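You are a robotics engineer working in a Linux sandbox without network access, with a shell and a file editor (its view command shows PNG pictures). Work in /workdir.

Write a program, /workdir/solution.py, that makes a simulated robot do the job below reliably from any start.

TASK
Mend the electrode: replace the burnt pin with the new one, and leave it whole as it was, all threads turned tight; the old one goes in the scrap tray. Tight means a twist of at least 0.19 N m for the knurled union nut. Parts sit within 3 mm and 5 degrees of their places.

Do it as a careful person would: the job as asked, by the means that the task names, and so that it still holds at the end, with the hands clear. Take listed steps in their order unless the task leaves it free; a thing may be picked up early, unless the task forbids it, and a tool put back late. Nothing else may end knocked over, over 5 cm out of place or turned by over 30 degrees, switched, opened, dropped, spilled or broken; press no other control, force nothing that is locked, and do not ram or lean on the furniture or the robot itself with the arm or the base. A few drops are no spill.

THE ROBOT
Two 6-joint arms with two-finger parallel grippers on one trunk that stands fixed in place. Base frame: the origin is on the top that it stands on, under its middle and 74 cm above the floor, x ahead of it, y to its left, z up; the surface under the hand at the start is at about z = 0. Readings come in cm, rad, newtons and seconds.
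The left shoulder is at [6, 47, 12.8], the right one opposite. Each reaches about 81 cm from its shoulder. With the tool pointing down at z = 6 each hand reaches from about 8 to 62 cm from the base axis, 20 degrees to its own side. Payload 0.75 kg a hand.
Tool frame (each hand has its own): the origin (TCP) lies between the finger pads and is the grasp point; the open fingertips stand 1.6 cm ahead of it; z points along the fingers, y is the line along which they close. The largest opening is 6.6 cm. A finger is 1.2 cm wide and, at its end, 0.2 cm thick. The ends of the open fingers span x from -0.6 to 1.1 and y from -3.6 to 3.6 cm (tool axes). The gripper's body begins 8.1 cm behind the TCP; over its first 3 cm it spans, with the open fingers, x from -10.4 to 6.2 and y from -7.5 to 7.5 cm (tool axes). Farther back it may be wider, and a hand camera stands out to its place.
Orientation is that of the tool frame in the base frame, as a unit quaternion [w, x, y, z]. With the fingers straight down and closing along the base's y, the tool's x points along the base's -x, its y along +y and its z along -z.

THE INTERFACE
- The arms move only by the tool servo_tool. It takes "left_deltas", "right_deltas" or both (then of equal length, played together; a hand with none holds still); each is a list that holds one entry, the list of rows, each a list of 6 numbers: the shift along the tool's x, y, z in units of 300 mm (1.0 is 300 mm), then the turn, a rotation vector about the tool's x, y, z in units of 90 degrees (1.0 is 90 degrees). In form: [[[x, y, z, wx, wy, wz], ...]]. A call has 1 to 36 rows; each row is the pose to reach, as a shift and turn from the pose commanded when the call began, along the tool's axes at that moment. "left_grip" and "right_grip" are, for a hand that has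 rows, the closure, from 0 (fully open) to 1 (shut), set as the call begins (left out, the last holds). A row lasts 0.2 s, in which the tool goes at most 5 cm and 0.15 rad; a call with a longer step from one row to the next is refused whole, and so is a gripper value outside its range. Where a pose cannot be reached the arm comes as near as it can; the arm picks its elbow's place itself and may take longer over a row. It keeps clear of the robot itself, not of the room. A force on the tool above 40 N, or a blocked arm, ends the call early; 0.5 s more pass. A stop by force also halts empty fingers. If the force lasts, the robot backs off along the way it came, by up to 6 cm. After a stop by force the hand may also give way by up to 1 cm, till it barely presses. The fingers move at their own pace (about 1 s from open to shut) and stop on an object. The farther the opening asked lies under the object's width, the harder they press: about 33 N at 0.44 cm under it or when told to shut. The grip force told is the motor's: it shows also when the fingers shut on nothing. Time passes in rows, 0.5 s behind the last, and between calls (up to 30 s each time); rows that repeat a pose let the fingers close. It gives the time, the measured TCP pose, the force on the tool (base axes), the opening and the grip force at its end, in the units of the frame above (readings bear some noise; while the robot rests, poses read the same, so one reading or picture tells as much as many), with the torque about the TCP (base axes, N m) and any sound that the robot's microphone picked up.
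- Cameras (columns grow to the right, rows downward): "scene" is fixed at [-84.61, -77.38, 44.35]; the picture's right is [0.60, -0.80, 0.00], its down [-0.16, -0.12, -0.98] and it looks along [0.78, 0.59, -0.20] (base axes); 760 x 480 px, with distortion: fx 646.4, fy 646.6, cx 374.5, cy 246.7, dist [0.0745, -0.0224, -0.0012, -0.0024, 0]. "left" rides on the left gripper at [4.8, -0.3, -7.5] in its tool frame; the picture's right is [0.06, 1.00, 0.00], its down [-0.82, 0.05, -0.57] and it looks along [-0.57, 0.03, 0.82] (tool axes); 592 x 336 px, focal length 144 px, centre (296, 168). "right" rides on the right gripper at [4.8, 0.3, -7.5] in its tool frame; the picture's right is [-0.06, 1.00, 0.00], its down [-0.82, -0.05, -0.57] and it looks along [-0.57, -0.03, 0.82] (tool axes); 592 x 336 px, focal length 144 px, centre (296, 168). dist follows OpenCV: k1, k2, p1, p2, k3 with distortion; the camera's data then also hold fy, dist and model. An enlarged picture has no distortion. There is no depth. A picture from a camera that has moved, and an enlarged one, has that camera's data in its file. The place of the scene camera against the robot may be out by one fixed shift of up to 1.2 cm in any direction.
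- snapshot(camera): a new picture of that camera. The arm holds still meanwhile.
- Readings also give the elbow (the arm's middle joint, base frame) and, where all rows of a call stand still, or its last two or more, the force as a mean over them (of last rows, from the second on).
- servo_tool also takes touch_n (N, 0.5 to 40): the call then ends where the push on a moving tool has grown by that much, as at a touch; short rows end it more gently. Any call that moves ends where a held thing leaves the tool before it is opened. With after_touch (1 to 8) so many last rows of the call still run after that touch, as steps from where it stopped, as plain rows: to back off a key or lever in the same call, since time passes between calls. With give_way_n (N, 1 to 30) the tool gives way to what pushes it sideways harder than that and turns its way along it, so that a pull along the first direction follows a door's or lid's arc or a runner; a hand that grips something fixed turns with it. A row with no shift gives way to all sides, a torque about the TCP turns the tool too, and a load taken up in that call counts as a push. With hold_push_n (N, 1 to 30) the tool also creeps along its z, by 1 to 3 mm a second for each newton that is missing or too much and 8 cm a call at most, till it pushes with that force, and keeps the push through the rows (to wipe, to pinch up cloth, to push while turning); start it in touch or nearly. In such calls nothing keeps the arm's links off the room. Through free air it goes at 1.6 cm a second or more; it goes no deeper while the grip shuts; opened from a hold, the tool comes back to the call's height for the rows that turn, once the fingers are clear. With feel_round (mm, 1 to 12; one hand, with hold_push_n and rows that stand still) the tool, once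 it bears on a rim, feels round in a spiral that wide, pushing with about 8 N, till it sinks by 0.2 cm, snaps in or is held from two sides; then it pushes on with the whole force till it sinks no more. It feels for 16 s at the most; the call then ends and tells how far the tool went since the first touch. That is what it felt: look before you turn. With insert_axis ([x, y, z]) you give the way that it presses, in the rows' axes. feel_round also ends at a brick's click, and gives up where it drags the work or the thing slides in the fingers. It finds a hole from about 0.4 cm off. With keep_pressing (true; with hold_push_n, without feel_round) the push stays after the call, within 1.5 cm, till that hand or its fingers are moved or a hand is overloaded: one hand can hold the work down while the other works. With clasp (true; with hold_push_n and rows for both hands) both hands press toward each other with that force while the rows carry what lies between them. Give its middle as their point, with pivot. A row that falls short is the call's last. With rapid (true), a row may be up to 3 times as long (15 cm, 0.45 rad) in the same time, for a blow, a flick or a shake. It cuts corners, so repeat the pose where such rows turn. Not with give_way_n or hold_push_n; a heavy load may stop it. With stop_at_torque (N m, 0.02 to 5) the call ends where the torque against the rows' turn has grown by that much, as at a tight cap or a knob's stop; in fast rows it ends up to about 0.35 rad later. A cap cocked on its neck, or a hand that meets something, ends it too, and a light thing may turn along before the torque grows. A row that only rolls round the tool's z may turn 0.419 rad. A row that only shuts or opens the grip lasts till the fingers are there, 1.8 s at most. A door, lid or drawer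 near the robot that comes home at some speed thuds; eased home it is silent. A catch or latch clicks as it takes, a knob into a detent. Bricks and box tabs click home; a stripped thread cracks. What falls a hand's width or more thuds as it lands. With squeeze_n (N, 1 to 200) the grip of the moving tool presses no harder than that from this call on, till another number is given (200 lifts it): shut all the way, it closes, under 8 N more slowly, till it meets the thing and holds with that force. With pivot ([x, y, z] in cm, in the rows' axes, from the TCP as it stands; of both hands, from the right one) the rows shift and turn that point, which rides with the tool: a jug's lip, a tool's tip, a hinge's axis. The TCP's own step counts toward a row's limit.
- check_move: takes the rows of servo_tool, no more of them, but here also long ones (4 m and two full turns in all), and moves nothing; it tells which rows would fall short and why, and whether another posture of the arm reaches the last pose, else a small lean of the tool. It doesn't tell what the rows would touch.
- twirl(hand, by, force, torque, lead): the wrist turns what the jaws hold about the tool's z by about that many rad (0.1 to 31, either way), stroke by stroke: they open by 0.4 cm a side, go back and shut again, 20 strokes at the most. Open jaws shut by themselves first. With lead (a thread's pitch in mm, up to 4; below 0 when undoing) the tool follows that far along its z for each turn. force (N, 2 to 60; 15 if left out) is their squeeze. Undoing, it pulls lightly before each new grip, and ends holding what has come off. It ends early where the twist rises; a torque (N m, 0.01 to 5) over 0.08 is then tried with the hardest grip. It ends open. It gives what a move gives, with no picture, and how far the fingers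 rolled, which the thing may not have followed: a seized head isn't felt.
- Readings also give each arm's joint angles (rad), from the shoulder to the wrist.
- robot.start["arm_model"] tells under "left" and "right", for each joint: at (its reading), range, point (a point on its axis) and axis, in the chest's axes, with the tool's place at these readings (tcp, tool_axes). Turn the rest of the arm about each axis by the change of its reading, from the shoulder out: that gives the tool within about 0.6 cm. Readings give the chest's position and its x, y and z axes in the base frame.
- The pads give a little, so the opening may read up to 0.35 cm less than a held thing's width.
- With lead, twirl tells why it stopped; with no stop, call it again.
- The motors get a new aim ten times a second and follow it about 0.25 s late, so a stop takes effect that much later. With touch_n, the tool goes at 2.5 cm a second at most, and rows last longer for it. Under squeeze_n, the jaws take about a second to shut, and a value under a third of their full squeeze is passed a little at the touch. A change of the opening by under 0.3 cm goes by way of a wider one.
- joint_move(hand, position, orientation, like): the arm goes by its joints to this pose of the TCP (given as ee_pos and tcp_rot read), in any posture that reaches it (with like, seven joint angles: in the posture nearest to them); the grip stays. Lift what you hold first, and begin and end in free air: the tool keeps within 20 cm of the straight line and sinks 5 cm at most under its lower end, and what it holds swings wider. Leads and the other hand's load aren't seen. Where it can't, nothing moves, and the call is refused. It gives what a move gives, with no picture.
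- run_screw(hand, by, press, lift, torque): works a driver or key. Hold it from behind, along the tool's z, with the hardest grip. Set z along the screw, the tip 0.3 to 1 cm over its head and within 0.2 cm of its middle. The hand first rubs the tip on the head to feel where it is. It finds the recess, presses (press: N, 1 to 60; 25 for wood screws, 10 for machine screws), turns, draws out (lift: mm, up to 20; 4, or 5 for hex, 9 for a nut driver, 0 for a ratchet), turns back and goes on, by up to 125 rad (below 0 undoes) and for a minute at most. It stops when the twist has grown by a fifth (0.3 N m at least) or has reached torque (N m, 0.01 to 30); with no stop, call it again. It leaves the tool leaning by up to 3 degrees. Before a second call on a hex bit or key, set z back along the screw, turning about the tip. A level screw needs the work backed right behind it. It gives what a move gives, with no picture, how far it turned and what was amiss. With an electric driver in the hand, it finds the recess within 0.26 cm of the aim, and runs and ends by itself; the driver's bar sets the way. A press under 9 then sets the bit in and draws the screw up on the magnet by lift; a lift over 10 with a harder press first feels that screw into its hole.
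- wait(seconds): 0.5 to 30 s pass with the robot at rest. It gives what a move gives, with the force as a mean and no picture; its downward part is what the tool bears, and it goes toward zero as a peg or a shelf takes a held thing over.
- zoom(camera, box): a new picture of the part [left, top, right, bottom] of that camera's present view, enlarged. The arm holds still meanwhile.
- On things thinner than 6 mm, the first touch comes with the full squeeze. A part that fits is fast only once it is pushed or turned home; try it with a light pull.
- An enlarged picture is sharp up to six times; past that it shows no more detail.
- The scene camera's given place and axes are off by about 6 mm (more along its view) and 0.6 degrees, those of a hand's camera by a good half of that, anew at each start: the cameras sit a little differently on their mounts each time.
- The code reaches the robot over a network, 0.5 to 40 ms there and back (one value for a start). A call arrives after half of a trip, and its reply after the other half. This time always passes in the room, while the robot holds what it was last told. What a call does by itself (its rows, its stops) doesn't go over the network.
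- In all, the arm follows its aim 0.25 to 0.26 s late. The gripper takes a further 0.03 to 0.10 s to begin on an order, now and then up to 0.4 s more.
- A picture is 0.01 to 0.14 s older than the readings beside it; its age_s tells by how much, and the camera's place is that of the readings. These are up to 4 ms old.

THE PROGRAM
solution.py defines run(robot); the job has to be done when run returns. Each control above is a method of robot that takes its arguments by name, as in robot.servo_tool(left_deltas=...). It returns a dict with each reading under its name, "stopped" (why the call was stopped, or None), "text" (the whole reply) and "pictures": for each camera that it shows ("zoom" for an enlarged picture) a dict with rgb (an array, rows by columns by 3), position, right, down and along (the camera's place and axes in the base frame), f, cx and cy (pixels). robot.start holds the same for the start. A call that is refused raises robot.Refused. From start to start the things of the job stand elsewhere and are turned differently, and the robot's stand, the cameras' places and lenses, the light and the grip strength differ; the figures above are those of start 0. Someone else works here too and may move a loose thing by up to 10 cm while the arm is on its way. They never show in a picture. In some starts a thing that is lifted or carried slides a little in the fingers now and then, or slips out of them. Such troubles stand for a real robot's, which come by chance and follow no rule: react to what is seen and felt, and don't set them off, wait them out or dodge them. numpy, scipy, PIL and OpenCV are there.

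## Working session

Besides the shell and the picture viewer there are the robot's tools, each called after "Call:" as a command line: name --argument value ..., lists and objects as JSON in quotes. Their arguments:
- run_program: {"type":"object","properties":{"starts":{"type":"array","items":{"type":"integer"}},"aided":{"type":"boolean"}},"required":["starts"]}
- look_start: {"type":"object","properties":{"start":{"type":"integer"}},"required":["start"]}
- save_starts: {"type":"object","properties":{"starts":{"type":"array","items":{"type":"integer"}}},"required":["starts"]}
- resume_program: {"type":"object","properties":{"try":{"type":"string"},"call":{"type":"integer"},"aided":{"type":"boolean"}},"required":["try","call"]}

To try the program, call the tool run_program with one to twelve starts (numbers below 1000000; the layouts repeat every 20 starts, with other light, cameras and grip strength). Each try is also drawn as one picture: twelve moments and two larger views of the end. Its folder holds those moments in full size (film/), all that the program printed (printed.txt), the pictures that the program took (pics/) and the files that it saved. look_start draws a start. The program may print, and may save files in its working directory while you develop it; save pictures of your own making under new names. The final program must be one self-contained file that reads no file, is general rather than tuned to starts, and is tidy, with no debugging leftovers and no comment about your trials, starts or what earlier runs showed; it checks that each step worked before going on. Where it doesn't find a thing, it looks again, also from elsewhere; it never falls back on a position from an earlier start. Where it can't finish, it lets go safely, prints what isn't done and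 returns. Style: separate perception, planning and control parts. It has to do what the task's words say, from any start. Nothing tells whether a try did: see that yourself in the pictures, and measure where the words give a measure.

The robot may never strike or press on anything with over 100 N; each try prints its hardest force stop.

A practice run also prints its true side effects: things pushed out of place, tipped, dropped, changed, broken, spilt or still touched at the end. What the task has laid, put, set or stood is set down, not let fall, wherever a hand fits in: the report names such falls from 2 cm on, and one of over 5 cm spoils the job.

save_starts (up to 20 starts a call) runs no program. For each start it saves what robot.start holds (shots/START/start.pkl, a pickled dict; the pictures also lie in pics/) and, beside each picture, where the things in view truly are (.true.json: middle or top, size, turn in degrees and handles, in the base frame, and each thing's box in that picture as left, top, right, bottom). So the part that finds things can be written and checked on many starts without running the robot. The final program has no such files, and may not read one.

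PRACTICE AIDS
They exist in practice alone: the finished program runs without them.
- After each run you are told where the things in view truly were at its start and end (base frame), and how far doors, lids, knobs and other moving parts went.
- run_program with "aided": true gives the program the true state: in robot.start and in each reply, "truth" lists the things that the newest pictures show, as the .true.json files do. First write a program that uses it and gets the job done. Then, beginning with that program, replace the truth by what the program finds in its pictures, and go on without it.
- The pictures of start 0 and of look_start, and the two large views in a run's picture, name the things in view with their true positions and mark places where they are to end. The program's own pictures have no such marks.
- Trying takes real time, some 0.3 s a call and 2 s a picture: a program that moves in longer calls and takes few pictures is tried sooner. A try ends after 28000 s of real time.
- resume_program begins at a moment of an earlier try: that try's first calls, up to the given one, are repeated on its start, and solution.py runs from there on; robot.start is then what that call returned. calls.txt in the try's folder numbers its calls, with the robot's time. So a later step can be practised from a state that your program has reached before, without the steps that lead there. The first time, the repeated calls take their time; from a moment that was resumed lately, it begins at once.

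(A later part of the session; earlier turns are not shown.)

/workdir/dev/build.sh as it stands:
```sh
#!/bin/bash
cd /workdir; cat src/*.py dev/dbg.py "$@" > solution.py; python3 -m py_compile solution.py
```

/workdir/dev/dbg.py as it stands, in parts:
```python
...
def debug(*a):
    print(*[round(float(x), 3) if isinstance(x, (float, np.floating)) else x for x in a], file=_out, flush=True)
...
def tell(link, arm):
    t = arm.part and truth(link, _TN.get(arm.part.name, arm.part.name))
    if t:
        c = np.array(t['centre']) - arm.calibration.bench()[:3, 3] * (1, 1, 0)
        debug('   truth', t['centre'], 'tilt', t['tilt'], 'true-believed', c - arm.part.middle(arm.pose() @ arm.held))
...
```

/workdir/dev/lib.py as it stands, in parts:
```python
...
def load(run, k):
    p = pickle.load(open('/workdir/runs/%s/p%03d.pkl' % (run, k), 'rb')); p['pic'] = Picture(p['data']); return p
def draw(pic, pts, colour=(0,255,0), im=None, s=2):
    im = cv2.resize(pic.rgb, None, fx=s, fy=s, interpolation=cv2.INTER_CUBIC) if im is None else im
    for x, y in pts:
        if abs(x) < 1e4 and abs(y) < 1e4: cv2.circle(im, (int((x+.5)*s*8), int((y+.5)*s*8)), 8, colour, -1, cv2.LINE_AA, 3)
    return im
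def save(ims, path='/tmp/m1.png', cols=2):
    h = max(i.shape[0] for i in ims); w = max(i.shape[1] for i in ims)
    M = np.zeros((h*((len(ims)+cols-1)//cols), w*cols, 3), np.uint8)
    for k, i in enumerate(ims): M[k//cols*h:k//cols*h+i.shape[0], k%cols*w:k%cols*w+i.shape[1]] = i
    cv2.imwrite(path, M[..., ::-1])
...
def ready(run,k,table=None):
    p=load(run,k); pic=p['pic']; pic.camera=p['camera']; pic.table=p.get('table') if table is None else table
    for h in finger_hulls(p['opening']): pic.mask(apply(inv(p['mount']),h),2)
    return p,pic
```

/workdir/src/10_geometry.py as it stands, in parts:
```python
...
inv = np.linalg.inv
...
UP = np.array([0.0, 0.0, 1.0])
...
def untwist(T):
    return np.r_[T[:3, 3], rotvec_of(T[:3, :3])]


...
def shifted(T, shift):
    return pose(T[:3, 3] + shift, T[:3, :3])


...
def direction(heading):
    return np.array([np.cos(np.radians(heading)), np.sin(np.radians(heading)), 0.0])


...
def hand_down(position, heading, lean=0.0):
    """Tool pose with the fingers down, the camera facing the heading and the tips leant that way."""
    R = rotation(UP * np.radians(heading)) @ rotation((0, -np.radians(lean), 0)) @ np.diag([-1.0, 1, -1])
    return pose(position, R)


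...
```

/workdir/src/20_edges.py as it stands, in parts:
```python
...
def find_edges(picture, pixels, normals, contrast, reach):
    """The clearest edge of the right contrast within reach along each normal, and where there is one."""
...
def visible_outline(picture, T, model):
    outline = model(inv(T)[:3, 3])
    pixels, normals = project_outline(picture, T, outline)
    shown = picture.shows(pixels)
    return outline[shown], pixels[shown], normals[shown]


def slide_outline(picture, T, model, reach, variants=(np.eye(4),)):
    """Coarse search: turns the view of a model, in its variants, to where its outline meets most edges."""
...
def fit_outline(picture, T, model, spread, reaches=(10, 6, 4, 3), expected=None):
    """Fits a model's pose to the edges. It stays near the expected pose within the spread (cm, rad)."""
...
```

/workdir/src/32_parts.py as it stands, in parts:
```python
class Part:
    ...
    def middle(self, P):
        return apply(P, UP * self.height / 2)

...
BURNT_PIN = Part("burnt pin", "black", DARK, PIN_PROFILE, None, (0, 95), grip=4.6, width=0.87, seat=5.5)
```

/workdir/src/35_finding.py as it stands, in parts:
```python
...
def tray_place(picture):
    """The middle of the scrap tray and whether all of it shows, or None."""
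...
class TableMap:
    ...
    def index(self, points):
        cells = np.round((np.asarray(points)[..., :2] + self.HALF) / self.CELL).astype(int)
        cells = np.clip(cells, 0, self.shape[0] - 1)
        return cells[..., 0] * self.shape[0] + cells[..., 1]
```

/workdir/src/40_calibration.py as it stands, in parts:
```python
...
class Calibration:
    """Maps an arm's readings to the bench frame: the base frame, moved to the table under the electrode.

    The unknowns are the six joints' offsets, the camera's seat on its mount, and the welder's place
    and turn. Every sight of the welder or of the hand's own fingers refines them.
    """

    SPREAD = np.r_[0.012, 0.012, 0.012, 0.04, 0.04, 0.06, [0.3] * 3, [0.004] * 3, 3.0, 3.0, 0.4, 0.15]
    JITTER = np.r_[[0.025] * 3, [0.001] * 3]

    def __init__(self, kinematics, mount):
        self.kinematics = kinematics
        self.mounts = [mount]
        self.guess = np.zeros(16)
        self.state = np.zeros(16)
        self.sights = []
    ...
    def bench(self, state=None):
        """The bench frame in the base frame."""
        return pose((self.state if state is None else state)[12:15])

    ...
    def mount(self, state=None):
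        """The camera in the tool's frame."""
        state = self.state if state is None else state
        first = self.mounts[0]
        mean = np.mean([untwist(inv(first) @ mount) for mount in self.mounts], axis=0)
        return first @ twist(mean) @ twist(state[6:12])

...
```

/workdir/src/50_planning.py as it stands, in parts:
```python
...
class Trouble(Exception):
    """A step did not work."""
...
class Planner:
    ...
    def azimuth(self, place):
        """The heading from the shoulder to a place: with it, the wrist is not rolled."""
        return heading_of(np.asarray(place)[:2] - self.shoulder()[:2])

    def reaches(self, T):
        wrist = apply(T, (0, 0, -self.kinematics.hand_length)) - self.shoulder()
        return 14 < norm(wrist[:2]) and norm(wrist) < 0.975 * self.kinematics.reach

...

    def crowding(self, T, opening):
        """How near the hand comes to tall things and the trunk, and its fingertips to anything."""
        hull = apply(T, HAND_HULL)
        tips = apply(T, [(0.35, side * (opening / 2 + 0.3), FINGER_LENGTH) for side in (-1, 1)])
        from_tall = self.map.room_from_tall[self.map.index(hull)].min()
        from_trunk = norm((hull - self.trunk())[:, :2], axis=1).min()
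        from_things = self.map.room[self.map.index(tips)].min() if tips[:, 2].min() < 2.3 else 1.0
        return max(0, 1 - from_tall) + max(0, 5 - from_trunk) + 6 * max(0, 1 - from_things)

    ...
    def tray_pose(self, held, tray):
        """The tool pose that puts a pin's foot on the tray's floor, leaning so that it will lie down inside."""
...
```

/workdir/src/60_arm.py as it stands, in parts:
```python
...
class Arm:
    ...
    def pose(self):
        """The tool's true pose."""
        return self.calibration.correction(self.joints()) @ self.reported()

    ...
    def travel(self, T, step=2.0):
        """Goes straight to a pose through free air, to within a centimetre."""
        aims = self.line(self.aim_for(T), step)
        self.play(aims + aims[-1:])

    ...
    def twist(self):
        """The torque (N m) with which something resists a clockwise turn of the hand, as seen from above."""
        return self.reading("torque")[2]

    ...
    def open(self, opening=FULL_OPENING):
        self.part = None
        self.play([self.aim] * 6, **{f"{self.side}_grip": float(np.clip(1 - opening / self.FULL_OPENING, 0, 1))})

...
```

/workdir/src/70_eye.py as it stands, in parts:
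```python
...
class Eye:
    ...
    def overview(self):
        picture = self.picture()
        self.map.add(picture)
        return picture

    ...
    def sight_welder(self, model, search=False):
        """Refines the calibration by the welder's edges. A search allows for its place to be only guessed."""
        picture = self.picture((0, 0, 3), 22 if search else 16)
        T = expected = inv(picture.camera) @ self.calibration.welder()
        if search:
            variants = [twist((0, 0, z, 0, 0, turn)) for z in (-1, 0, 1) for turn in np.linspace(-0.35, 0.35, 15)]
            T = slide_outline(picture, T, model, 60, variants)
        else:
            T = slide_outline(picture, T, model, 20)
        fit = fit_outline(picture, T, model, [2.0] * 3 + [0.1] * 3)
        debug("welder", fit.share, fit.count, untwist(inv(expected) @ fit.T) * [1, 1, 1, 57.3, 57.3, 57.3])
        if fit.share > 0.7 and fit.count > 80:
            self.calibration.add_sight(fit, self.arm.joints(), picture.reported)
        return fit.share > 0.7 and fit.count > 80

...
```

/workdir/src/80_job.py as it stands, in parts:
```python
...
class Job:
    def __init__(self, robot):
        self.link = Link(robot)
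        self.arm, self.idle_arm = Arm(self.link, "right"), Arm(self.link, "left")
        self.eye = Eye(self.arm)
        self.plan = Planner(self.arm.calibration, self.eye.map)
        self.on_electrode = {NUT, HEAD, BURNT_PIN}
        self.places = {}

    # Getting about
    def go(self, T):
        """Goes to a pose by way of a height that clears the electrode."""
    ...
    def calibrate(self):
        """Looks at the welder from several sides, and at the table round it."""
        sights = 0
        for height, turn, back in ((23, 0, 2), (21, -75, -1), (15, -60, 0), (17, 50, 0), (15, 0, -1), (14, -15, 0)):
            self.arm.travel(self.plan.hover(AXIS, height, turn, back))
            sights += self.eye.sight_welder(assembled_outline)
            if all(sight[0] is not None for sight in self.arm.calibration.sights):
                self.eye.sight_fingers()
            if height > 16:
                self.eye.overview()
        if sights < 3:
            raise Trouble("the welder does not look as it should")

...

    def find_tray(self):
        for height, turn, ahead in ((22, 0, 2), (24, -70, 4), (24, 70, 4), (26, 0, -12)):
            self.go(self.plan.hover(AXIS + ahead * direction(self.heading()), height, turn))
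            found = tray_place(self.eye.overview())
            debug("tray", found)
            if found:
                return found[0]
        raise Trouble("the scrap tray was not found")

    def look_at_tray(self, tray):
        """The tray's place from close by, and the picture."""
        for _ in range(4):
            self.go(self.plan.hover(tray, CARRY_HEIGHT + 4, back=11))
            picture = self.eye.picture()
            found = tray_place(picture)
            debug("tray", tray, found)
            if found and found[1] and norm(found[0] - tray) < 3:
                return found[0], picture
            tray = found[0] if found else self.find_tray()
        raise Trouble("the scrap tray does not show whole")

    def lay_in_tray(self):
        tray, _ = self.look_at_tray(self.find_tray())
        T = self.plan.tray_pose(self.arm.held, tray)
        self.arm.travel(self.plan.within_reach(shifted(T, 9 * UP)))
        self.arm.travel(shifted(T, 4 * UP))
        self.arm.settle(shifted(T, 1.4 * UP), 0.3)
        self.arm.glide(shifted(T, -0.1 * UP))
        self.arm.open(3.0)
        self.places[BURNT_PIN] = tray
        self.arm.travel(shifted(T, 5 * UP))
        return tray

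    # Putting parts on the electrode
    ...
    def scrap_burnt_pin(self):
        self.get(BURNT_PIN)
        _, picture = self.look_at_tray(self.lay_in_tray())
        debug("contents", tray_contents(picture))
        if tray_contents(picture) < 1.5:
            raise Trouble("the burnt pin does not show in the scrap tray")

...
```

```bash
cd /workdir; python3 - <<'EOF'
s=open('/workdir/dev/dbg.py').read()
s=s.replace("c = np.array(t['centre']) - arm.calibration.bench()[:3, 3] * (1, 1, 0)","c = np.array(t['centre']) - np.round(arm.calibration.bench()[:3, 3] * (1, 1, 0) / 5 - (0.6, 0, 0)) * 5 - (3, 0, 0)")
open('/workdir/dev/dbg.py','w').write(s)
EOF
dev/build.sh
```

```text
(no output)
```

Call:
run_program --starts '[40,56,61,62,63,67,68,70]' --aided true

```text
start 40: the program ran to its end; ended at 473 s after 254 calls; force stops 0; side effects: nutw burnt is still touched; picture: runs/017_start40/film.png
truly, at the start (base frame, cm): new pin middle [18.1, -18.8, 2.9], turned -78.0 degrees; electrode head middle [8.0, -10.0, 8.4], turned -90.0 degrees; knurled union nut middle [8.0, -10.0, 7.7], turned -90.0 degrees; burnt pin middle [8.0, -10.0, 8.4], turned -90.0 degrees; scrap tray top [8.5, 12.5, 0.4], turned -87.0 degrees; pin stand middle [7.5, -26.5, 1.0], turned -90.0 degrees
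truly, at the end (base frame, cm): new pin middle [18.1, -18.8, 2.9], turned -78.0 degrees; electrode head middle [16.3, 0.7, 1.4], turned -104.0 degrees; knurled union nut middle [14.3, -24.9, 1.0], turned 23.0 degrees; burnt pin middle [7.7, -18.0, 28.5], turned -84.0 degrees; scrap tray top [8.5, 12.5, 0.4], turned -87.0 degrees; pin stand middle [7.5, -26.5, 1.0], turned -90.0 degrees; leaflet middle [33.1, -1.4, 13.3], turned -91.0 degrees; scrap tray middle [8.5, 12.5, 1.5], turned -87.0 degrees
Trouble: the scrap tray does not show whole.
Trouble: the scrap tray does not show whole.
Trouble: the scrap tray does not show whole.
Trouble: the scrap tray does not show whole.
Not done: scrapping the burnt pin, fitting the new pin, fitting the head, tightening the union nut, checking the electrode.

start 56: the program ran to its end; ended at 355 s after 191 calls; force stops 0; side effects: nutw burnt is still touched; picture: runs/017_start56/film.png
truly, at the start (base frame, cm): new pin middle [16.7, -21.4, 2.9], turned -110.0 degrees; electrode head middle [23.0, 0.0, 8.4], turned -90.0 degrees; knurled union nut middle [23.0, 0.0, 7.7], turned -90.0 degrees; burnt pin middle [23.0, 0.0, 8.4], turned -90.0 degrees; scrap tray top [23.5, 22.5, 0.4], turned -87.0 degrees; leaflet middle [46.8, 2.0, 13.3], turned -98.0 degrees; scrap tray middle [23.5, 22.5, 1.5], turned -87.0 degrees; pin stand middle [22.5, -16.5, 1.0], turned -90.0 degrees
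truly, at the end (base frame, cm): new pin middle [16.7, -21.4, 2.9], turned -110.0 degrees; electrode head middle [15.2, -13.0, 1.4], turned -84.0 degrees; knurled union nut middle [13.4, -5.7, 1.0], turned -115.0 degrees; burnt pin middle [20.3, -7.3, 29.0], turned -98.0 degrees; scrap tray top [23.5, 22.5, 0.4], turned -87.0 degrees; pin stand middle [22.5, -16.5, 1.0], turned -90.0 degrees; leaflet middle [46.8, 2.0, 13.3], turned -98.0 degrees; scrap tray middle [23.5, 22.5, 1.5], turned -87.0 degrees
Trouble: the scrap tray does not show whole.
Trouble: the scrap tray does not show whole.
Trouble: the scrap tray does not show whole.
Trouble: the scrap tray does not show whole.
Not done: scrapping the burnt pin, fitting the new pin, fitting the head, tightening the union nut, checking the electrode.

start 61: the program ran to its end; ended at 437 s after 237 calls; force stops 0; side effects: nutw burnt is still touched; picture: runs/017_start61/film.png
truly, at the start (base frame, cm): new pin middle [22.1, -18.8, 2.9], turned 74.0 degrees; electrode head middle [13.0, -5.0, 8.4], turned -90.0 degrees; knurled union nut middle [13.0, -5.0, 7.7], turned -90.0 degrees; burnt pin middle [13.0, -5.0, 8.4], turned -90.0 degrees; scrap tray top [13.5, 17.5, 0.4], turned -87.0 degrees; leaflet middle [45.1, 1.0, 13.3], turned -92.0 degrees; scrap tray middle [13.5, 17.5, 1.5], turned -87.0 degrees; pin stand middle [12.5, -21.5, 1.0], turned -90.0 degrees
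truly, at the end (base frame, cm): new pin middle [22.1, -18.8, 2.9], turned 74.0 degrees; electrode head middle [22.4, 0.2, 1.4], turned -92.0 degrees; knurled union nut middle [22.2, -4.9, 1.0], turned 42.0 degrees; burnt pin middle [11.8, -12.7, 28.2], turned -89.0 degrees; scrap tray top [13.5, 17.5, 0.4], turned -87.0 degrees; pin stand middle [12.5, -21.5, 1.0], turned -90.0 degrees; leaflet middle [45.1, 1.0, 13.3], turned -92.0 degrees; scrap tray middle [13.5, 17.5, 1.5], turned -87.0 degrees
Trouble: the scrap tray does not show whole.
Trouble: the scrap tray does not show whole.
Trouble: the scrap tray does not show whole.
Trouble: the scrap tray does not show whole.
Not done: scrapping the burnt pin, fitting the new pin, fitting the head, tightening the union nut, checking the electrode.

start 62: the program ran to its end; ended at 146 s after 95 calls; force stops 0; side effects: none; picture: runs/017_start62/film.png
truly, at the start (base frame, cm): new pin middle [22.8, -8.3, 2.9], turned 165.0 degrees; electrode head middle [13.0, -10.0, 8.4], turned -90.0 degrees; knurled union nut middle [13.0, -10.0, 7.7], turned -90.0 degrees; burnt pin middle [13.0, -10.0, 8.4], turned -90.0 degrees; pin stand middle [12.5, -26.5, 1.0], turned -90.0 degrees; leaflet middle [40.8, -8.4, 13.3], turned -91.0 degrees
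truly, at the end (base frame, cm): new pin middle [22.8, -8.3, 2.9], turned 165.0 degrees; electrode head middle [13.0, -10.0, 8.4], turned -90.0 degrees; knurled union nut middle [13.0, -10.0, 7.7], turned -90.0 degrees; burnt pin middle [13.0, -10.0, 8.4], turned -90.0 degrees; scrap tray top [13.5, 12.5, 0.4], turned -87.0 degrees; pin stand middle [12.5, -26.5, 1.0], turned -90.0 degrees; leaflet middle [40.8, -8.4, 13.3], turned -91.0 degrees; scrap tray middle [13.5, 12.5, 1.5], turned -87.0 degrees
Trouble: the welder was not found.
Trouble: the welder was not found.
Trouble: the welder was not found.
Trouble: the welder was not found.
Not done: finding the welder, measuring the welder's place, taking off the union nut, taking off the head, scrapping the burnt pin, fitting the new pin, fitting the head, tightening the union nut, checking the electrode.

start 63: the program ran to its end; ended at 475 s after 255 calls; force stops 0; side effects: nutw burnt is still touched; picture: runs/017_start63/film.png
truly, at the start (base frame, cm): new pin middle [8.2, -33.5, 2.9], turned -41.0 degrees; electrode head middle [8.0, -10.0, 8.4], turned -90.0 degrees; knurled union nut middle [8.0, -10.0, 7.7], turned -90.0 degrees; burnt pin middle [8.0, -10.0, 8.4], turned -90.0 degrees; scrap tray top [8.5, 12.5, 0.4], turned -87.0 degrees; pin stand middle [7.5, -26.5, 1.0], turned -90.0 degrees; leaflet middle [42.8, 0.2, 13.3], turned -91.0 degrees
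truly, at the end (base frame, cm): new pin middle [8.2, -33.5, 2.9], turned -41.0 degrees; electrode head middle [17.3, -3.3, 1.4], turned -79.0 degrees; knurled union nut middle [17.5, -9.8, 1.0], turned 26.0 degrees; burnt pin middle [7.6, -17.9, 28.3], turned -105.0 degrees; scrap tray top [8.5, 12.5, 0.4], turned -87.0 degrees; pin stand middle [7.5, -26.5, 1.0], turned -90.0 degrees; scrap tray middle [8.5, 12.5, 1.5], turned -87.0 degrees; leaflet middle [42.8, 0.2, 13.3], turned -91.0 degrees
Trouble: the scrap tray does not show whole.
Trouble: the scrap tray does not show whole.
Trouble: the scrap tray does not show whole.
Trouble: the scrap tray does not show whole.
Not done: scrapping the burnt pin, fitting the new pin, fitting the head, tightening the union nut, checking the electrode.

start 67: the program ran to its end; ended at 367 s after 196 calls; force stops 0; side effects: nutw burnt is still touched; picture: runs/017_start67/film.png
truly, at the start (base frame, cm): new pin middle [17.3, -19.6, 2.9], turned 48.0 degrees; electrode head middle [13.0, 0.0, 8.4], turned -90.0 degrees; knurled union nut middle [13.0, 0.0, 7.7], turned -90.0 degrees; burnt pin middle [13.0, 0.0, 8.4], turned -90.0 degrees; scrap tray top [13.5, 22.5, 0.4], turned -87.0 degrees; leaflet middle [37.9, -1.8, 13.3], turned -71.0 degrees; scrap tray middle [13.5, 22.5, 1.5], turned -87.0 degrees
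truly, at the end (base frame, cm): new pin middle [17.3, -19.6, 2.9], turned 48.0 degrees; electrode head middle [5.3, -14.0, 1.4], turned -15.0 degrees; knurled union nut middle [19.7, -12.3, 1.0], turned 42.0 degrees; burnt pin middle [11.6, -7.9, 29.5], turned -90.0 degrees; scrap tray top [13.5, 22.5, 0.4], turned -87.0 degrees; pin stand middle [12.5, -16.5, 1.0], turned -90.0 degrees; leaflet middle [37.9, -1.8, 13.3], turned -71.0 degrees; scrap tray middle [13.5, 22.5, 1.5], turned -87.0 degrees
Trouble: the scrap tray does not show whole.
Trouble: the scrap tray does not show whole.
Trouble: the scrap tray does not show whole.
Trouble: the scrap tray does not show whole.
Not done: scrapping the burnt pin, fitting the new pin, fitting the head, tightening the union nut, checking the electrode.

start 68: the program ran to its end; ended at 490 s after 259 calls; force stops 0; side effects: nutw burnt is still touched; picture: runs/017_start68/film.png
truly, at the start (base frame, cm): new pin middle [11.5, -4.1, 2.9], turned 36.0 degrees; electrode head middle [23.0, -10.0, 8.4], turned -90.0 degrees; knurled union nut middle [23.0, -10.0, 7.7], turned -90.0 degrees; burnt pin middle [23.0, -10.0, 8.4], turned -90.0 degrees; scrap tray top [23.5, 12.5, 0.4], turned -87.0 degrees; leaflet middle [48.9, -14.7, 13.3], turned -105.0 degrees; scrap tray middle [23.5, 12.5, 1.5], turned -87.0 degrees; pin stand middle [22.5, -26.5, 1.0], turned -90.0 degrees
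truly, at the end (base frame, cm): new pin middle [11.5, -4.1, 2.9], turned 36.0 degrees; electrode head middle [13.6, -17.1, 1.4], turned -31.0 degrees; knurled union nut middle [13.5, -10.2, 1.0], turned 63.0 degrees; burnt pin middle [19.9, -17.0, 29.6], turned -97.0 degrees; scrap tray top [23.5, 12.5, 0.4], turned -87.0 degrees; pin stand middle [22.5, -26.5, 1.0], turned -90.0 degrees; leaflet middle [48.9, -14.7, 13.3], turned -105.0 degrees; scrap tray middle [23.5, 12.5, 1.5], turned -87.0 degrees
Trouble: the scrap tray does not show whole.
Trouble: the scrap tray does not show whole.
Trouble: the scrap tray does not show whole.
Trouble: the scrap tray does not show whole.
Not done: scrapping the burnt pin, fitting the new pin, fitting the head, tightening the union nut, checking the electrode.

start 70: the program ran to its end; ended at 472 s after 254 calls; force stops 0; side effects: nutw burnt is still touched; picture: runs/017_start70/film.png
truly, at the start (base frame, cm): new pin middle [24.4, -2.4, 2.9], turned -67.0 degrees; electrode head middle [18.0, -10.0, 8.4], turned -90.0 degrees; knurled union nut middle [18.0, -10.0, 7.7], turned -90.0 degrees; burnt pin middle [18.0, -10.0, 8.4], turned -90.0 degrees; pin stand middle [17.5, -26.5, 1.0], turned -90.0 degrees; leaflet middle [44.2, -3.2, 13.3], turned -105.0 degrees
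truly, at the end (base frame, cm): new pin middle [24.4, -2.4, 2.9], turned -67.0 degrees; electrode head middle [8.6, -18.7, 1.4], turned -77.0 degrees; knurled union nut middle [8.6, -11.4, 1.0], turned -109.0 degrees; burnt pin middle [15.7, -17.4, 29.3], turned -96.0 degrees; pin stand middle [17.5, -26.5, 1.0], turned -90.0 degrees; leaflet middle [44.2, -3.2, 13.3], turned -105.0 degrees; scrap tray middle [18.5, 12.5, 1.5], turned -87.0 degrees
Trouble: the scrap tray does not show whole.
Trouble: the scrap tray does not show whole.
Trouble: the scrap tray does not show whole.
Trouble: the scrap tray does not show whole.
Not done: scrapping the burnt pin, fitting the new pin, fitting the head, tightening the union nut, checking the electrode.
```

```bash
cd /workdir; grep 'tray' runs/017_start61/out.txt | head -5; grep 'welder\|fingers' runs/017_start62/out.txt | head; cat > /tmp/a.py <<'EOF'
exec(open('/workdir/dev/lib.py').read())
import re
ims=[]
for s in (61,56,68):
    run='017_start%d'%s
    t=open('/workdir/runs/%s/out.txt'%run).read()
    k=int(re.findall(r'pic (\d+) call \d+\ntray \[',t)[0])
    p,pic=ready(run,k); ims.append(pic.rgb)
for k in range(1,7): ims.append(load('017_start62',k)['pic'].rgb)
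save(ims,cols=3)
EOF
python3 /tmp/a.py
```

```text
tray None
tray (array([ 1.22, 22.63,  0.  ]), False)
tray [ 1.22 22.63  0.  ] (array([ 0.79, 17.83,  0.  ]), False)
tray [ 0.79 17.83  0.  ] None
tray None
fingers 1.0 [-0.11  0.34  0.12 -0.   -0.   -0.  ]
welder 0.633 136 [-0.6   1.2   0.17  2.01  3.38  1.23]
welder 0.287 54 [ 0.23  0.06  0.46  0.44 -0.23  2.12]
welder 0.645 136 [-0.54  1.28  0.22  1.34  3.98  1.66]
welder 0.425 76 [0.13 0.28 0.3  1.64 0.71 3.55]
welder 0.62 134 [-0.58  1.26  0.24  2.06  5.22  1.43]
TROUBLE the welder was not found 37.5
welder 0.611 132 [-0.57  1.2   0.19  1.99  4.04  1.51]
welder 0.289 58 [ 0.34  0.26 -0.83  1.32 -2.32  2.3 ]
welder 0.64 135 [-0.58  1.21  0.2   1.6   4.26  1.2 ]
```

View /tmp/m1.png

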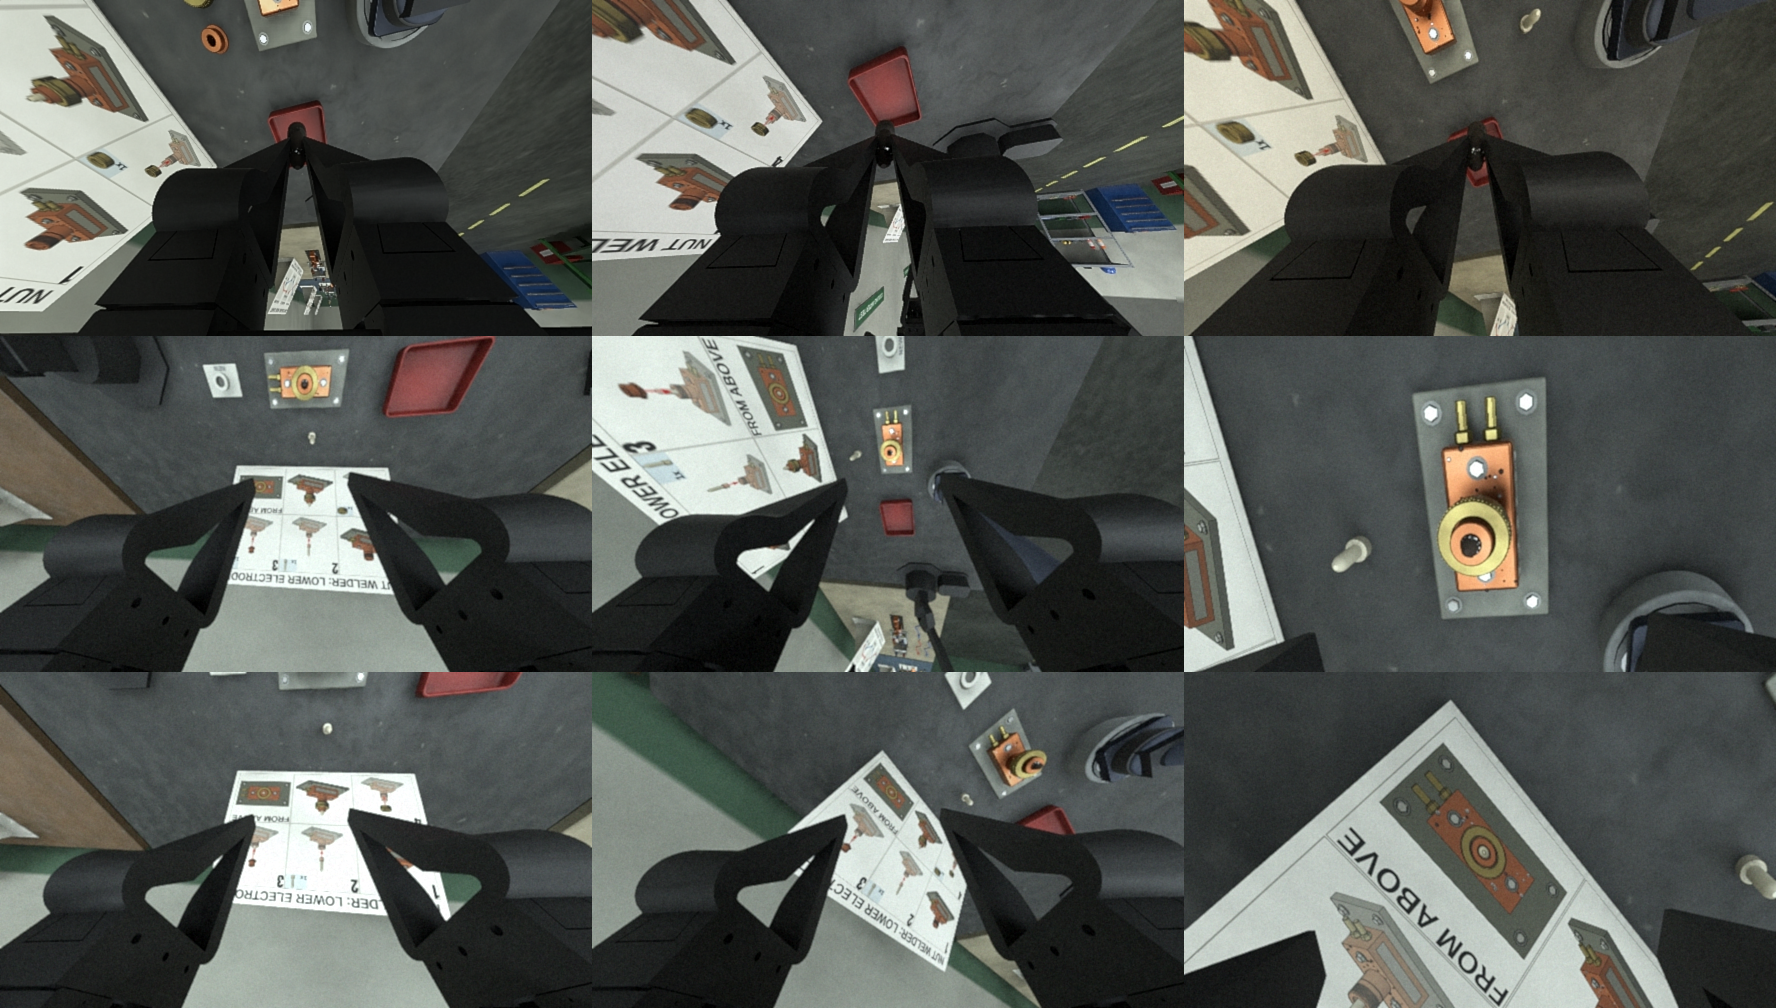

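```bash
cd /workdir; grep -h '^welder' runs/01[2347]_start*/out.txt | awk '{print $2}' | sort -n | tr '\n' ' ' | cut -c1-900; echo; for s in 40 56 61 63 67 68 70; do grep '^welder' runs/017_start$s/out.txt | awk '{printf "%s ", $2}'; echo; done; cat > /tmp/a.py <<'EOF'
exec(open('/workdir/dev/lib.py').read())
ims=[]
for run,k in (('017_start62',3),('017_start61',3)):
    p,pic=ready(run,k); model=assembled_outline
    T=inv(pic.camera)
    variants = [twist((0, 0, z, 0, 0, turn)) for z in (-1, 0, 1) for turn in np.linspace(-0.35, 0.35, 15)]
    T=slide_outline(pic,T,model,60,variants); f=fit_outline(pic,T,model,[2.0]*3+[0.1]*3); print(f.share)
    o,px,n=visible_outline(pic,f.T,model); e,found=find_edges(pic,px,n,o[:,9:],3); miss=((px-e)*n).sum(1)
    good=found&(abs(miss)<1)
    im=draw(pic,px[good],s=3); im=draw(pic,px[~found],(255,0,0),im,3); im=draw(pic,e[found&~good],(0,0,255),im,3)
    ims.append(im[:,560:1220])
save(ims)
EOF
python3 /tmp/a.py
```

```text
0.287 0.289 0.29 0.303 0.406 0.41 0.425 0.435 0.611 0.611 0.616 0.616 0.62 0.622 0.622 0.633 0.633 0.635 0.64 0.645 0.888 0.898 0.898 0.899 0.901 0.904 0.906 0.912 0.912 0.915 0.918 0.918 0.92 0.92 0.921 0.921 0.921 0.922 0.923 0.923 0.923 0.924 0.926 0.926 0.927 0.927 0.927 0.927 0.928 0.929 0.929 0.929 0.93 0.93 0.931 0.931 0.932 0.932 0.932 0.932 0.934 0.934 0.935 0.935 0.936 0.938 0.938 0.938 0.938 0.938 0.94 0.94 0.94 0.94 0.941 0.942 0.942 0.942 0.942 0.943 0.943 0.944 0.944 0.944 0.944 0.944 0.945 0.946 0.947 0.947 0.948 0.948 0.948 0.948 0.948 0.948 0.949 0.949 0.949 0.95 0.951 0.951 0.951 0.951 0.952 0.952 0.952 0.952 0.953 0.953 0.954 0.954 0.954 0.954 0.955 0.956 0.956 0.956 0.957 0.957 0.957 0.957 0.957 0.957 0.957 0.957 0.959 0.959 0.959 0.96 0.96 0.96 0.96 0.96 0.961 0.961 0.961 0.961 0.962 0.962 0.962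 0.963 0.964 0.964 0.964 0.965 0.966 0.966 0.966 0.967 0.967 0.967 0.967 

0.986 0.956 0.962 0.953 0.961 0.947 0.966 
0.995 0.96 0.952 0.921 0.92 0.944 0.944 
0.973 0.943 0.952 0.959 0.929 0.926 0.904 
1.0 0.971 0.957 0.948 0.923 0.935 0.898 
0.995 0.949 0.938 0.942 0.915 0.922 0.888 
1.0 0.942 0.938 0.923 0.948 0.94 0.969 
0.985 0.949 0.962 0.934 0.96 0.957 0.921 
0.6267281105990783
0.9783783783783784
```

View /tmp/m1.png

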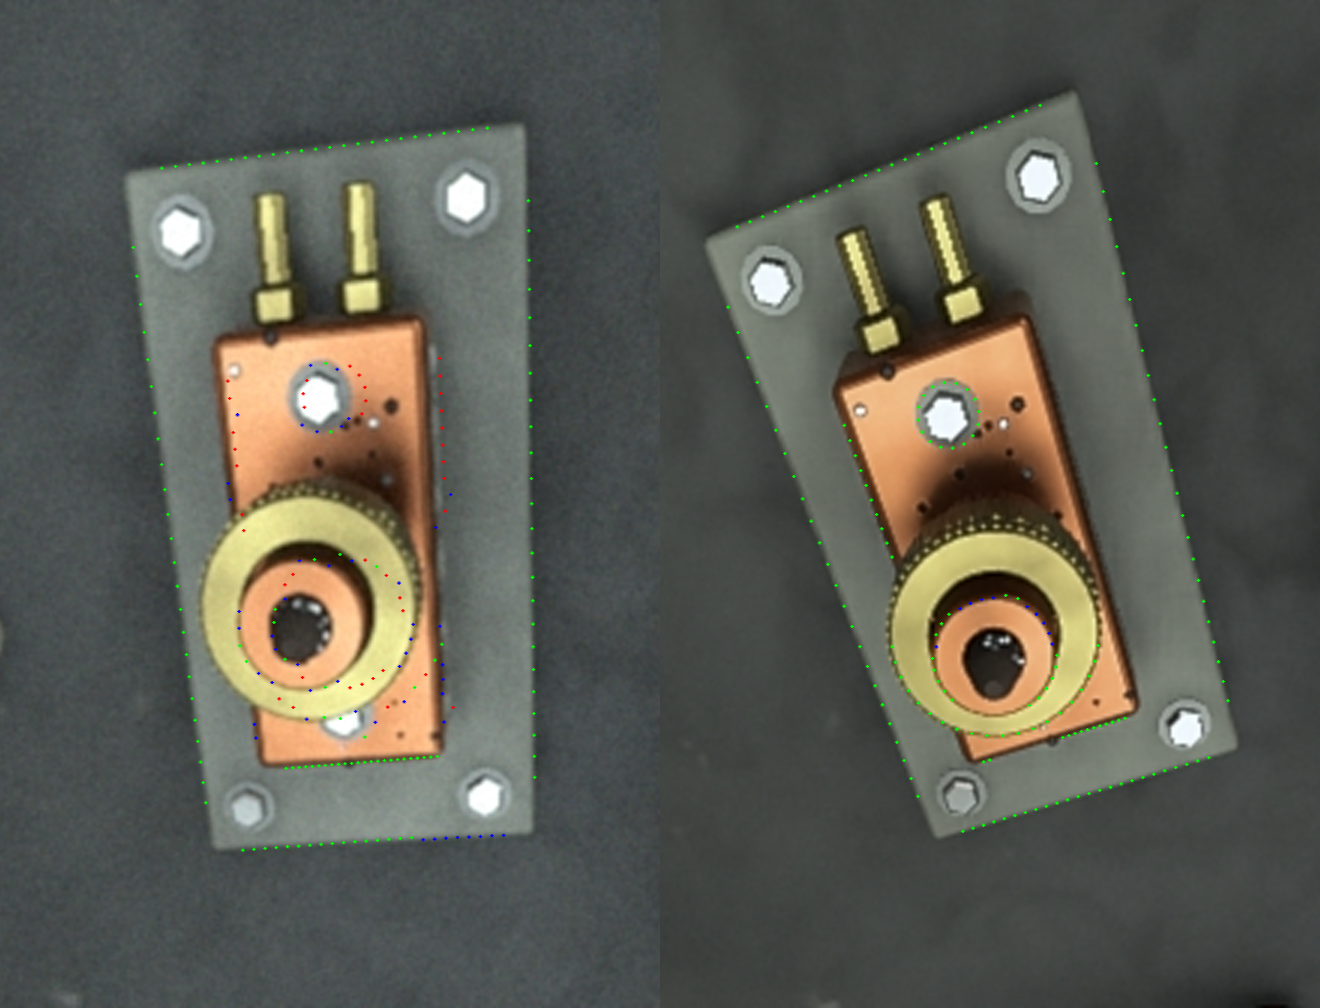

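```bash
cd /workdir; cat > /tmp/a.py <<'EOF'
exec(open('/workdir/dev/lib.py').read())
for run,k in (('017_start62',3),('017_start62',6),('017_start61',3)):
    p,pic=ready(run,k); model=assembled_outline
    T0=T=inv(pic.camera)
    variants = [twist((0, 0, z, 0, 0, turn)) for z in (-1, 0, 1) for turn in np.linspace(-0.35, 0.35, 15)]
    T=slide_outline(pic,T,model,60,variants)
    for rx in (-.07,0,.07):
        for ry in (-.07,0,.07):
            f=fit_outline(pic,T@twist((0,0,0,rx,ry,0)),model,[2.0]*3+[0.1]*3); print(rx,ry,round(f.share,2),untwist(inv(T0)@f.T)*[1,1,1,57,57,57])
EOF
python3 /tmp/a.py
```

```text
-0.07 -0.07 0.59 [-0.489  1.206  0.088 -0.094 -1.361 -2.584]
-0.07 0 0.59 [-0.516  1.226  0.159  1.068  3.009 -2.619]
-0.07 0.07 0.57 [-0.513  1.216  0.206  0.69   4.814 -2.409]
0 -0.07 0.61 [-0.488  1.249  0.188  3.182 -0.915 -2.768]
0 0 0.63 [-0.517  1.24   0.169  2.182  3.526 -2.696]
0 0.07 1.0 [-0.546  1.238  0.218  2.326  7.747 -2.506]
0.07 -0.07 0.56 [-0.488  1.26   0.204  4.377 -0.818 -2.761]
0.07 0 0.61 [-0.505  1.254  0.195  3.78   2.033 -2.731]
0.07 0.07 1.0 [-0.546  1.238  0.219  2.334  7.763 -2.506]
-0.07 -0.07 0.3 [ 0.354 -0.067 -0.479 -5.4   -4.55  -3.879]
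-0.07 0 0.36 [ 0.257 -0.083 -0.589 -5.732  1.573 -4.273]
-0.07 0.07 0.34 [ 0.132 -0.003  0.297 -3.765  5.092 -4.289]
0 -0.07 0.33 [ 0.314  0.118  0.463  1.37  -4.641 -3.779]
0 0 0.31 [ 0.239  0.049  0.348  0.282  0.058 -3.882]
0 0.07 0.33 [ 0.203  0.14  -0.339 -0.197  3.852 -3.913]
0.07 -0.07 0.29 [ 0.307  0.105  0.786  4.604 -5.965 -3.745]
0.07 0 0.28 [ 0.305  0.285 -0.122  4.804 -1.479 -3.704]
0.07 0.07 0.29 [ 0.144  0.055  0.484  4.271  3.982 -3.454]
-0.07 -0.07 0.63 [-0.119  0.98  -0.703 -2.634 -1.194  6.024]
-0.07 0 1.0 [-0.157  0.974 -0.669 -2.798  2.381  6.016]
-0.07 0.07 0.99 [-0.159  0.975 -0.67  -2.8    2.426  6.012]
0 -0.07 0.62 [-0.115  1.017 -0.754 -0.948 -2.923  5.976]
0 0 0.98 [-0.156  0.975 -0.667 -2.78   2.332  6.028]
0 0.07 0.66 [-0.188  1.003 -0.703 -1.264  5.676  6.02 ]
0.07 -0.07 0.53 [-0.126  1.086 -1.282  2.832 -2.273  5.848]
0.07 0 0.52 [-0.111  1.084 -0.116  5.016  0.757  5.804]
0.07 0.07 0.52 [-0.171  1.078 -0.122  4.837  5.229  5.931]
```

```bash
cd /workdir; cat > dev/sub.py <<'EOF'
def sub(path, old, new):
    path='/workdir/src/'+path if not path.startswith('/') else path
    s=open(path).read(); assert s.count(old)==1,(path,old,s.count(old)); open(path,'w').write(s.replace(old,new))
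def cut(path, a, b, new):
    path='/workdir/src/'+path if not path.startswith('/') else path
    s=open(path).read(); assert s.count(a)==1,(path,a,s.count(a)); i=s.index(a); j=s.index(b,i+1) if b else len(s); open(path,'w').write(s[:i]+new+s[j:])
EOF
python3 - <<'EOF'
exec(open('/workdir/dev/sub.py').read())
sub('70_eye.py','''        fit = fit_outline(picture, T, model, [2.0] * 3 + [0.1] * 3)
''','''        tilts = np.linspace(-0.15, 0.15, 5) if search else (-0.05, 0, 0.05)
        fit = max((fit_outline(picture, T @ twist((0, 0, 0, a, b, 0)), model, [2.0] * 3 + [0.1] * 3)
                   for a in tilts for b in tilts), key=lambda fit: fit.count)
''')
sub('40_calibration.py','0.012, 0.012, 0.012, 0.04, 0.04, 0.06,','0.012, 0.012, 0.012, 0.05, 0.05, 0.06,')
sub('50_planning.py','''    def crowding(self''','''    def view(self, place, distance):
        """A pose from which the camera sees a place at some distance, clear of the fingers and their load."""
        point = self.calibration.mount()[:3, 3] + distance * np.array([-0.07, 0, 1])
        for lean in range(0, 60, 3):
            T = hand_down(place, self.azimuth(place), lean) @ pose(-point)
            if self.reaches(T):
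                return T
        raise Trouble("a place is out of the arm's reach")

    def crowding(self''')
cut('80_job.py','    def find_tray','    def lay_in_tray','''    def find_tray(self):
        """The scrap tray's middle, and a picture from close by that shows all of it."""
        heading = self.heading()
        for along, across in ((12, 0), (8, 18), (8, -18), (-14, 0)):
            place = self.tray if self.tray is not None else along * direction(heading) + across * direction(heading + 90)
            self.tray = None
            for _ in range(3):
                self.go(self.plan.view(place, 33))
                picture = self.eye.overview()
                found = tray_place(picture)
                debug("tray", place, found)
                if not found:
                    break
                place, whole = found
                if whole:
                    self.tray = place
                    return picture
        raise Trouble("the scrap tray was not found")

''')
sub('80_job.py','''        tray, _ = self.look_at_tray(self.find_tray())
        T = self.plan.tray_pose(self.arm.held, tray)
''','''        self.find_tray()
        T = self.plan.tray_pose(self.arm.held, self.tray)
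''')
sub('80_job.py','''        self.places[BURNT_PIN] = tray
        self.arm.travel(shifted(T, 5 * UP))
        return tray
''','''        self.places[BURNT_PIN] = self.tray
        self.arm.travel(shifted(T, 5 * UP))
''')
sub('80_job.py','''        _, picture = self.look_at_tray(self.lay_in_tray())
''','''        self.lay_in_tray()
        picture = self.find_tray()
''')
sub('80_job.py','''        self.places = {}
''','''        self.places, self.tray = {}, None
''')
sub('80_job.py','''            if height > 16:
                self.eye.overview()
''','''            if height > 16:
                found = tray_place(self.eye.overview())
                self.tray = found[0] if found else self.tray
''')
sub('80_job.py','''"""The scrap tray's middle, and a picture from close by that shows all of it."""''','''"""Finds the scrap tray's middle. Returns a picture from close by that shows all of it."""''')
sub('80_job.py','''        for along, across in ((12, 0), (8, 18), (8, -18), (-14, 0)):
            place = self.tray if self.tray is not None else along * direction(heading) + across * direction(heading + 90)
            self.tray = None
''','''        places = [along * direction(heading) + across * direction(heading + 90)
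                  for along, across in ((12, 0), (8, 14), (8, -14), (-14, 0))]
        for place in places if self.tray is None else [self.tray] + places:
''')
EOF
dev/build.sh
```

```text
(no output)
```

Call:
run_program --starts '[40,56,61,62,63,67]' --aided true

```text
start 40: the program ran to its end; ended at 269 s after 128 calls; force stops 0; side effects: none; picture: runs/018_start40/film.png
truly, at the start (base frame, cm): new pin middle [18.1, -18.8, 2.9], turned -78.0 degrees; electrode head middle [8.0, -10.0, 8.4], turned -90.0 degrees; knurled union nut middle [8.0, -10.0, 7.7], turned -90.0 degrees; burnt pin middle [8.0, -10.0, 8.4], turned -90.0 degrees; scrap tray top [8.5, 12.5, 0.4], turned -87.0 degrees; pin stand middle [7.5, -26.5, 1.0], turned -90.0 degrees
truly, at the end (base frame, cm): new pin middle [18.1, -18.8, 2.9], turned -78.0 degrees; electrode head middle [8.0, -10.0, 8.4], turned -84.0 degrees; knurled union nut middle [14.2, -24.9, 1.0], turned 22.0 degrees; burnt pin middle [8.0, -10.0, 8.4], turned -90.0 degrees; scrap tray top [8.5, 12.5, 0.4], turned -87.0 degrees; pin stand middle [7.5, -26.5, 1.0], turned -90.0 degrees; leaflet middle [33.1, -1.4, 13.3], turned -91.0 degrees; scrap tray middle [8.5, 12.5, 1.5], turned -87.0 degrees
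Trouble: the union nut does not stand where it was put.
Trouble: the union nut is no longer where it was.
Trouble: the union nut is no longer where it was.
Trouble: the union nut is no longer where it was.
Not done: taking off the union nut, taking off the head, scrapping the burnt pin, fitting the new pin, fitting the head, tightening the union nut, checking the electrode.

start 56: the program ran to its end; ended at 500 s after 303 calls; force stops 0; side effects: nutw burnt is still touched; picture: runs/018_start56/film.png
truly, at the start (base frame, cm): new pin middle [16.7, -21.4, 2.9], turned -110.0 degrees; electrode head middle [23.0, 0.0, 8.4], turned -90.0 degrees; knurled union nut middle [23.0, 0.0, 7.7], turned -90.0 degrees; burnt pin middle [23.0, 0.0, 8.4], turned -90.0 degrees; scrap tray top [23.5, 22.5, 0.4], turned -87.0 degrees; leaflet middle [46.8, 2.0, 13.3], turned -98.0 degrees; scrap tray middle [23.5, 22.5, 1.5], turned -87.0 degrees; pin stand middle [22.5, -16.5, 1.0], turned -90.0 degrees
truly, at the end (base frame, cm): new pin middle [16.7, -21.4, 2.9], turned -110.0 degrees; electrode head middle [15.2, -13.6, 1.4], turned -80.0 degrees; knurled union nut middle [13.5, -6.2, 1.0], turned 64.0 degrees; burnt pin middle [20.4, -7.9, 29.8], turned -99.0 degrees; scrap tray top [23.5, 22.5, 0.4], turned -87.0 degrees; pin stand middle [22.5, -16.5, 1.0], turned -90.0 degrees; leaflet middle [46.8, 2.0, 13.3], turned -98.0 degrees; scrap tray middle [23.5, 22.5, 1.5], turned -87.0 degrees
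Trouble: the electrode head does not stand where it was put.
Trouble: the electrode head is no longer where it was.
Trouble: the electrode head is no longer where it was.
Trouble: the scrap tray was not found.
Trouble: the scrap tray was not found.
Trouble: the scrap tray was not found.
Trouble: the scrap tray was not found.
Not done: scrapping the burnt pin, fitting the new pin, fitting the head, tightening the union nut, checking the electrode.

start 61: the program ran to its end; ended at 453 s after 278 calls; force stops 0; side effects: nutw burnt is still touched; picture: runs/018_start61/film.png
truly, at the start (base frame, cm): new pin middle [22.1, -18.8, 2.9], turned 74.0 degrees; electrode head middle [13.0, -5.0, 8.4], turned -90.0 degrees; knurled union nut middle [13.0, -5.0, 7.7], turned -90.0 degrees; burnt pin middle [13.0, -5.0, 8.4], turned -90.0 degrees; scrap tray top [13.5, 17.5, 0.4], turned -87.0 degrees; leaflet middle [45.1, 1.0, 13.3], turned -92.0 degrees; scrap tray middle [13.5, 17.5, 1.5], turned -87.0 degrees; pin stand middle [12.5, -21.5, 1.0], turned -90.0 degrees
truly, at the end (base frame, cm): new pin middle [22.1, -18.8, 2.9], turned 74.0 degrees; electrode head middle [22.3, 0.3, 1.4], turned -2.0 degrees; knurled union nut middle [22.3, -5.0, 1.0], turned 38.0 degrees; burnt pin middle [11.3, -12.7, 29.0], turned -66.0 degrees; scrap tray top [13.5, 17.5, 0.4], turned -87.0 degrees; pin stand middle [12.5, -21.5, 1.0], turned -90.0 degrees; leaflet middle [45.1, 1.0, 13.3], turned -92.0 degrees; scrap tray middle [13.5, 17.5, 1.5], turned -87.0 degrees
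Trouble: the scrap tray was not found.
Trouble: the scrap tray was not found.
Trouble: the scrap tray was not found.
Trouble: the scrap tray was not found.
Not done: scrapping the burnt pin, fitting the new pin, fitting the head, tightening the union nut, checking the electrode.

start 62: the program ran to its end; ended at 413 s after 257 calls; force stops 0; side effects: nutw burnt is still touched; picture: runs/018_start62/film.png
truly, at the start (base frame, cm): new pin middle [22.8, -8.3, 2.9], turned 165.0 degrees; electrode head middle [13.0, -10.0, 8.4], turned -90.0 degrees; knurled union nut middle [13.0, -10.0, 7.7], turned -90.0 degrees; burnt pin middle [13.0, -10.0, 8.4], turned -90.0 degrees; pin stand middle [12.5, -26.5, 1.0], turned -90.0 degrees; leaflet middle [40.8, -8.4, 13.3], turned -91.0 degrees
truly, at the end (base frame, cm): new pin middle [22.8, -8.3, 2.9], turned 165.0 degrees; electrode head middle [5.4, -21.1, 1.4], turned -73.0 degrees; knurled union nut middle [3.9, -13.2, 1.0], turned -104.0 degrees; burnt pin middle [11.4, -17.5, 29.5], turned -91.0 degrees; pin stand middle [12.5, -26.5, 1.0], turned -90.0 degrees; leaflet middle [40.8, -8.4, 13.3], turned -91.0 degrees; scrap tray middle [13.5, 12.5, 1.5], turned -87.0 degrees
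Trouble: the scrap tray was not found.
Trouble: the scrap tray was not found.
Trouble: the scrap tray was not found.
Trouble: the scrap tray was not found.
Not done: scrapping the burnt pin, fitting the new pin, fitting the head, tightening the union nut, checking the electrode.

start 63: the program ran to its end; ended at 425 s after 240 calls; force stops 0; side effects: nutw burnt is still touched; picture: runs/018_start63/film.png
truly, at the start (base frame, cm): new pin middle [8.2, -33.5, 2.9], turned -41.0 degrees; electrode head middle [8.0, -10.0, 8.4], turned -90.0 degrees; knurled union nut middle [8.0, -10.0, 7.7], turned -90.0 degrees; burnt pin middle [8.0, -10.0, 8.4], turned -90.0 degrees; scrap tray top [8.5, 12.5, 0.4], turned -87.0 degrees; pin stand middle [7.5, -26.5, 1.0], turned -90.0 degrees; leaflet middle [42.8, 0.2, 13.3], turned -91.0 degrees
truly, at the end (base frame, cm): new pin middle [8.2, -33.5, 2.9], turned -41.0 degrees; electrode head middle [17.5, -16.7, 1.4], turned -37.0 degrees; knurled union nut middle [17.4, -10.0, 1.0], turned 27.0 degrees; burnt pin middle [11.7, -16.5, 26.8], turned -86.0 degrees; scrap tray top [8.5, 12.5, 0.4], turned -87.0 degrees; pin stand middle [7.5, -26.5, 1.0], turned -90.0 degrees; leaflet middle [42.8, 0.2, 13.3], turned -91.0 degrees; scrap tray middle [8.5, 12.5, 1.5], turned -87.0 degrees
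Trouble: something is in the hand's way.
Trouble: something is in the hand's way.
Trouble: something is in the hand's way.
Trouble: something is in the hand's way.
Not done: scrapping the burnt pin, fitting the new pin, fitting the head, tightening the union nut, checking the electrode.

start 67: the program ran to its end; ended at 407 s after 210 calls; force stops 0; side effects: none; picture: runs/018_start67/film.png
truly, at the start (base frame, cm): new pin middle [17.3, -19.6, 2.9], turned 48.0 degrees; electrode head middle [13.0, 0.0, 8.4], turned -90.0 degrees; knurled union nut middle [13.0, 0.0, 7.7], turned -90.0 degrees; burnt pin middle [13.0, 0.0, 8.4], turned -90.0 degrees; scrap tray top [13.5, 22.5, 0.4], turned -87.0 degrees; leaflet middle [37.9, -1.8, 13.3], turned -71.0 degrees; scrap tray middle [13.5, 22.5, 1.5], turned -87.0 degrees
truly, at the end (base frame, cm): new pin middle [17.3, -19.6, 2.9], turned 48.0 degrees; electrode head middle [5.3, -14.0, 1.4], turned -19.0 degrees; knurled union nut middle [19.7, -12.1, 1.0], turned 41.0 degrees; burnt pin middle [14.5, 20.2, 1.1], turned 164.0 degrees; scrap tray top [13.5, 22.5, 0.4], turned -87.0 degrees; pin stand middle [12.5, -16.5, 1.0], turned -90.0 degrees; leaflet middle [37.9, -1.8, 13.3], turned -71.0 degrees; scrap tray middle [13.5, 22.5, 1.5], turned -87.0 degrees
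Trouble: the new pin is no longer where it was.
Trouble: the new pin is no longer where it was.
Trouble: the new pin is no longer where it was.
Trouble: the new pin is no longer where it was.
Not done: fitting the new pin, fitting the head, tightening the union nut, checking the electrode.
```

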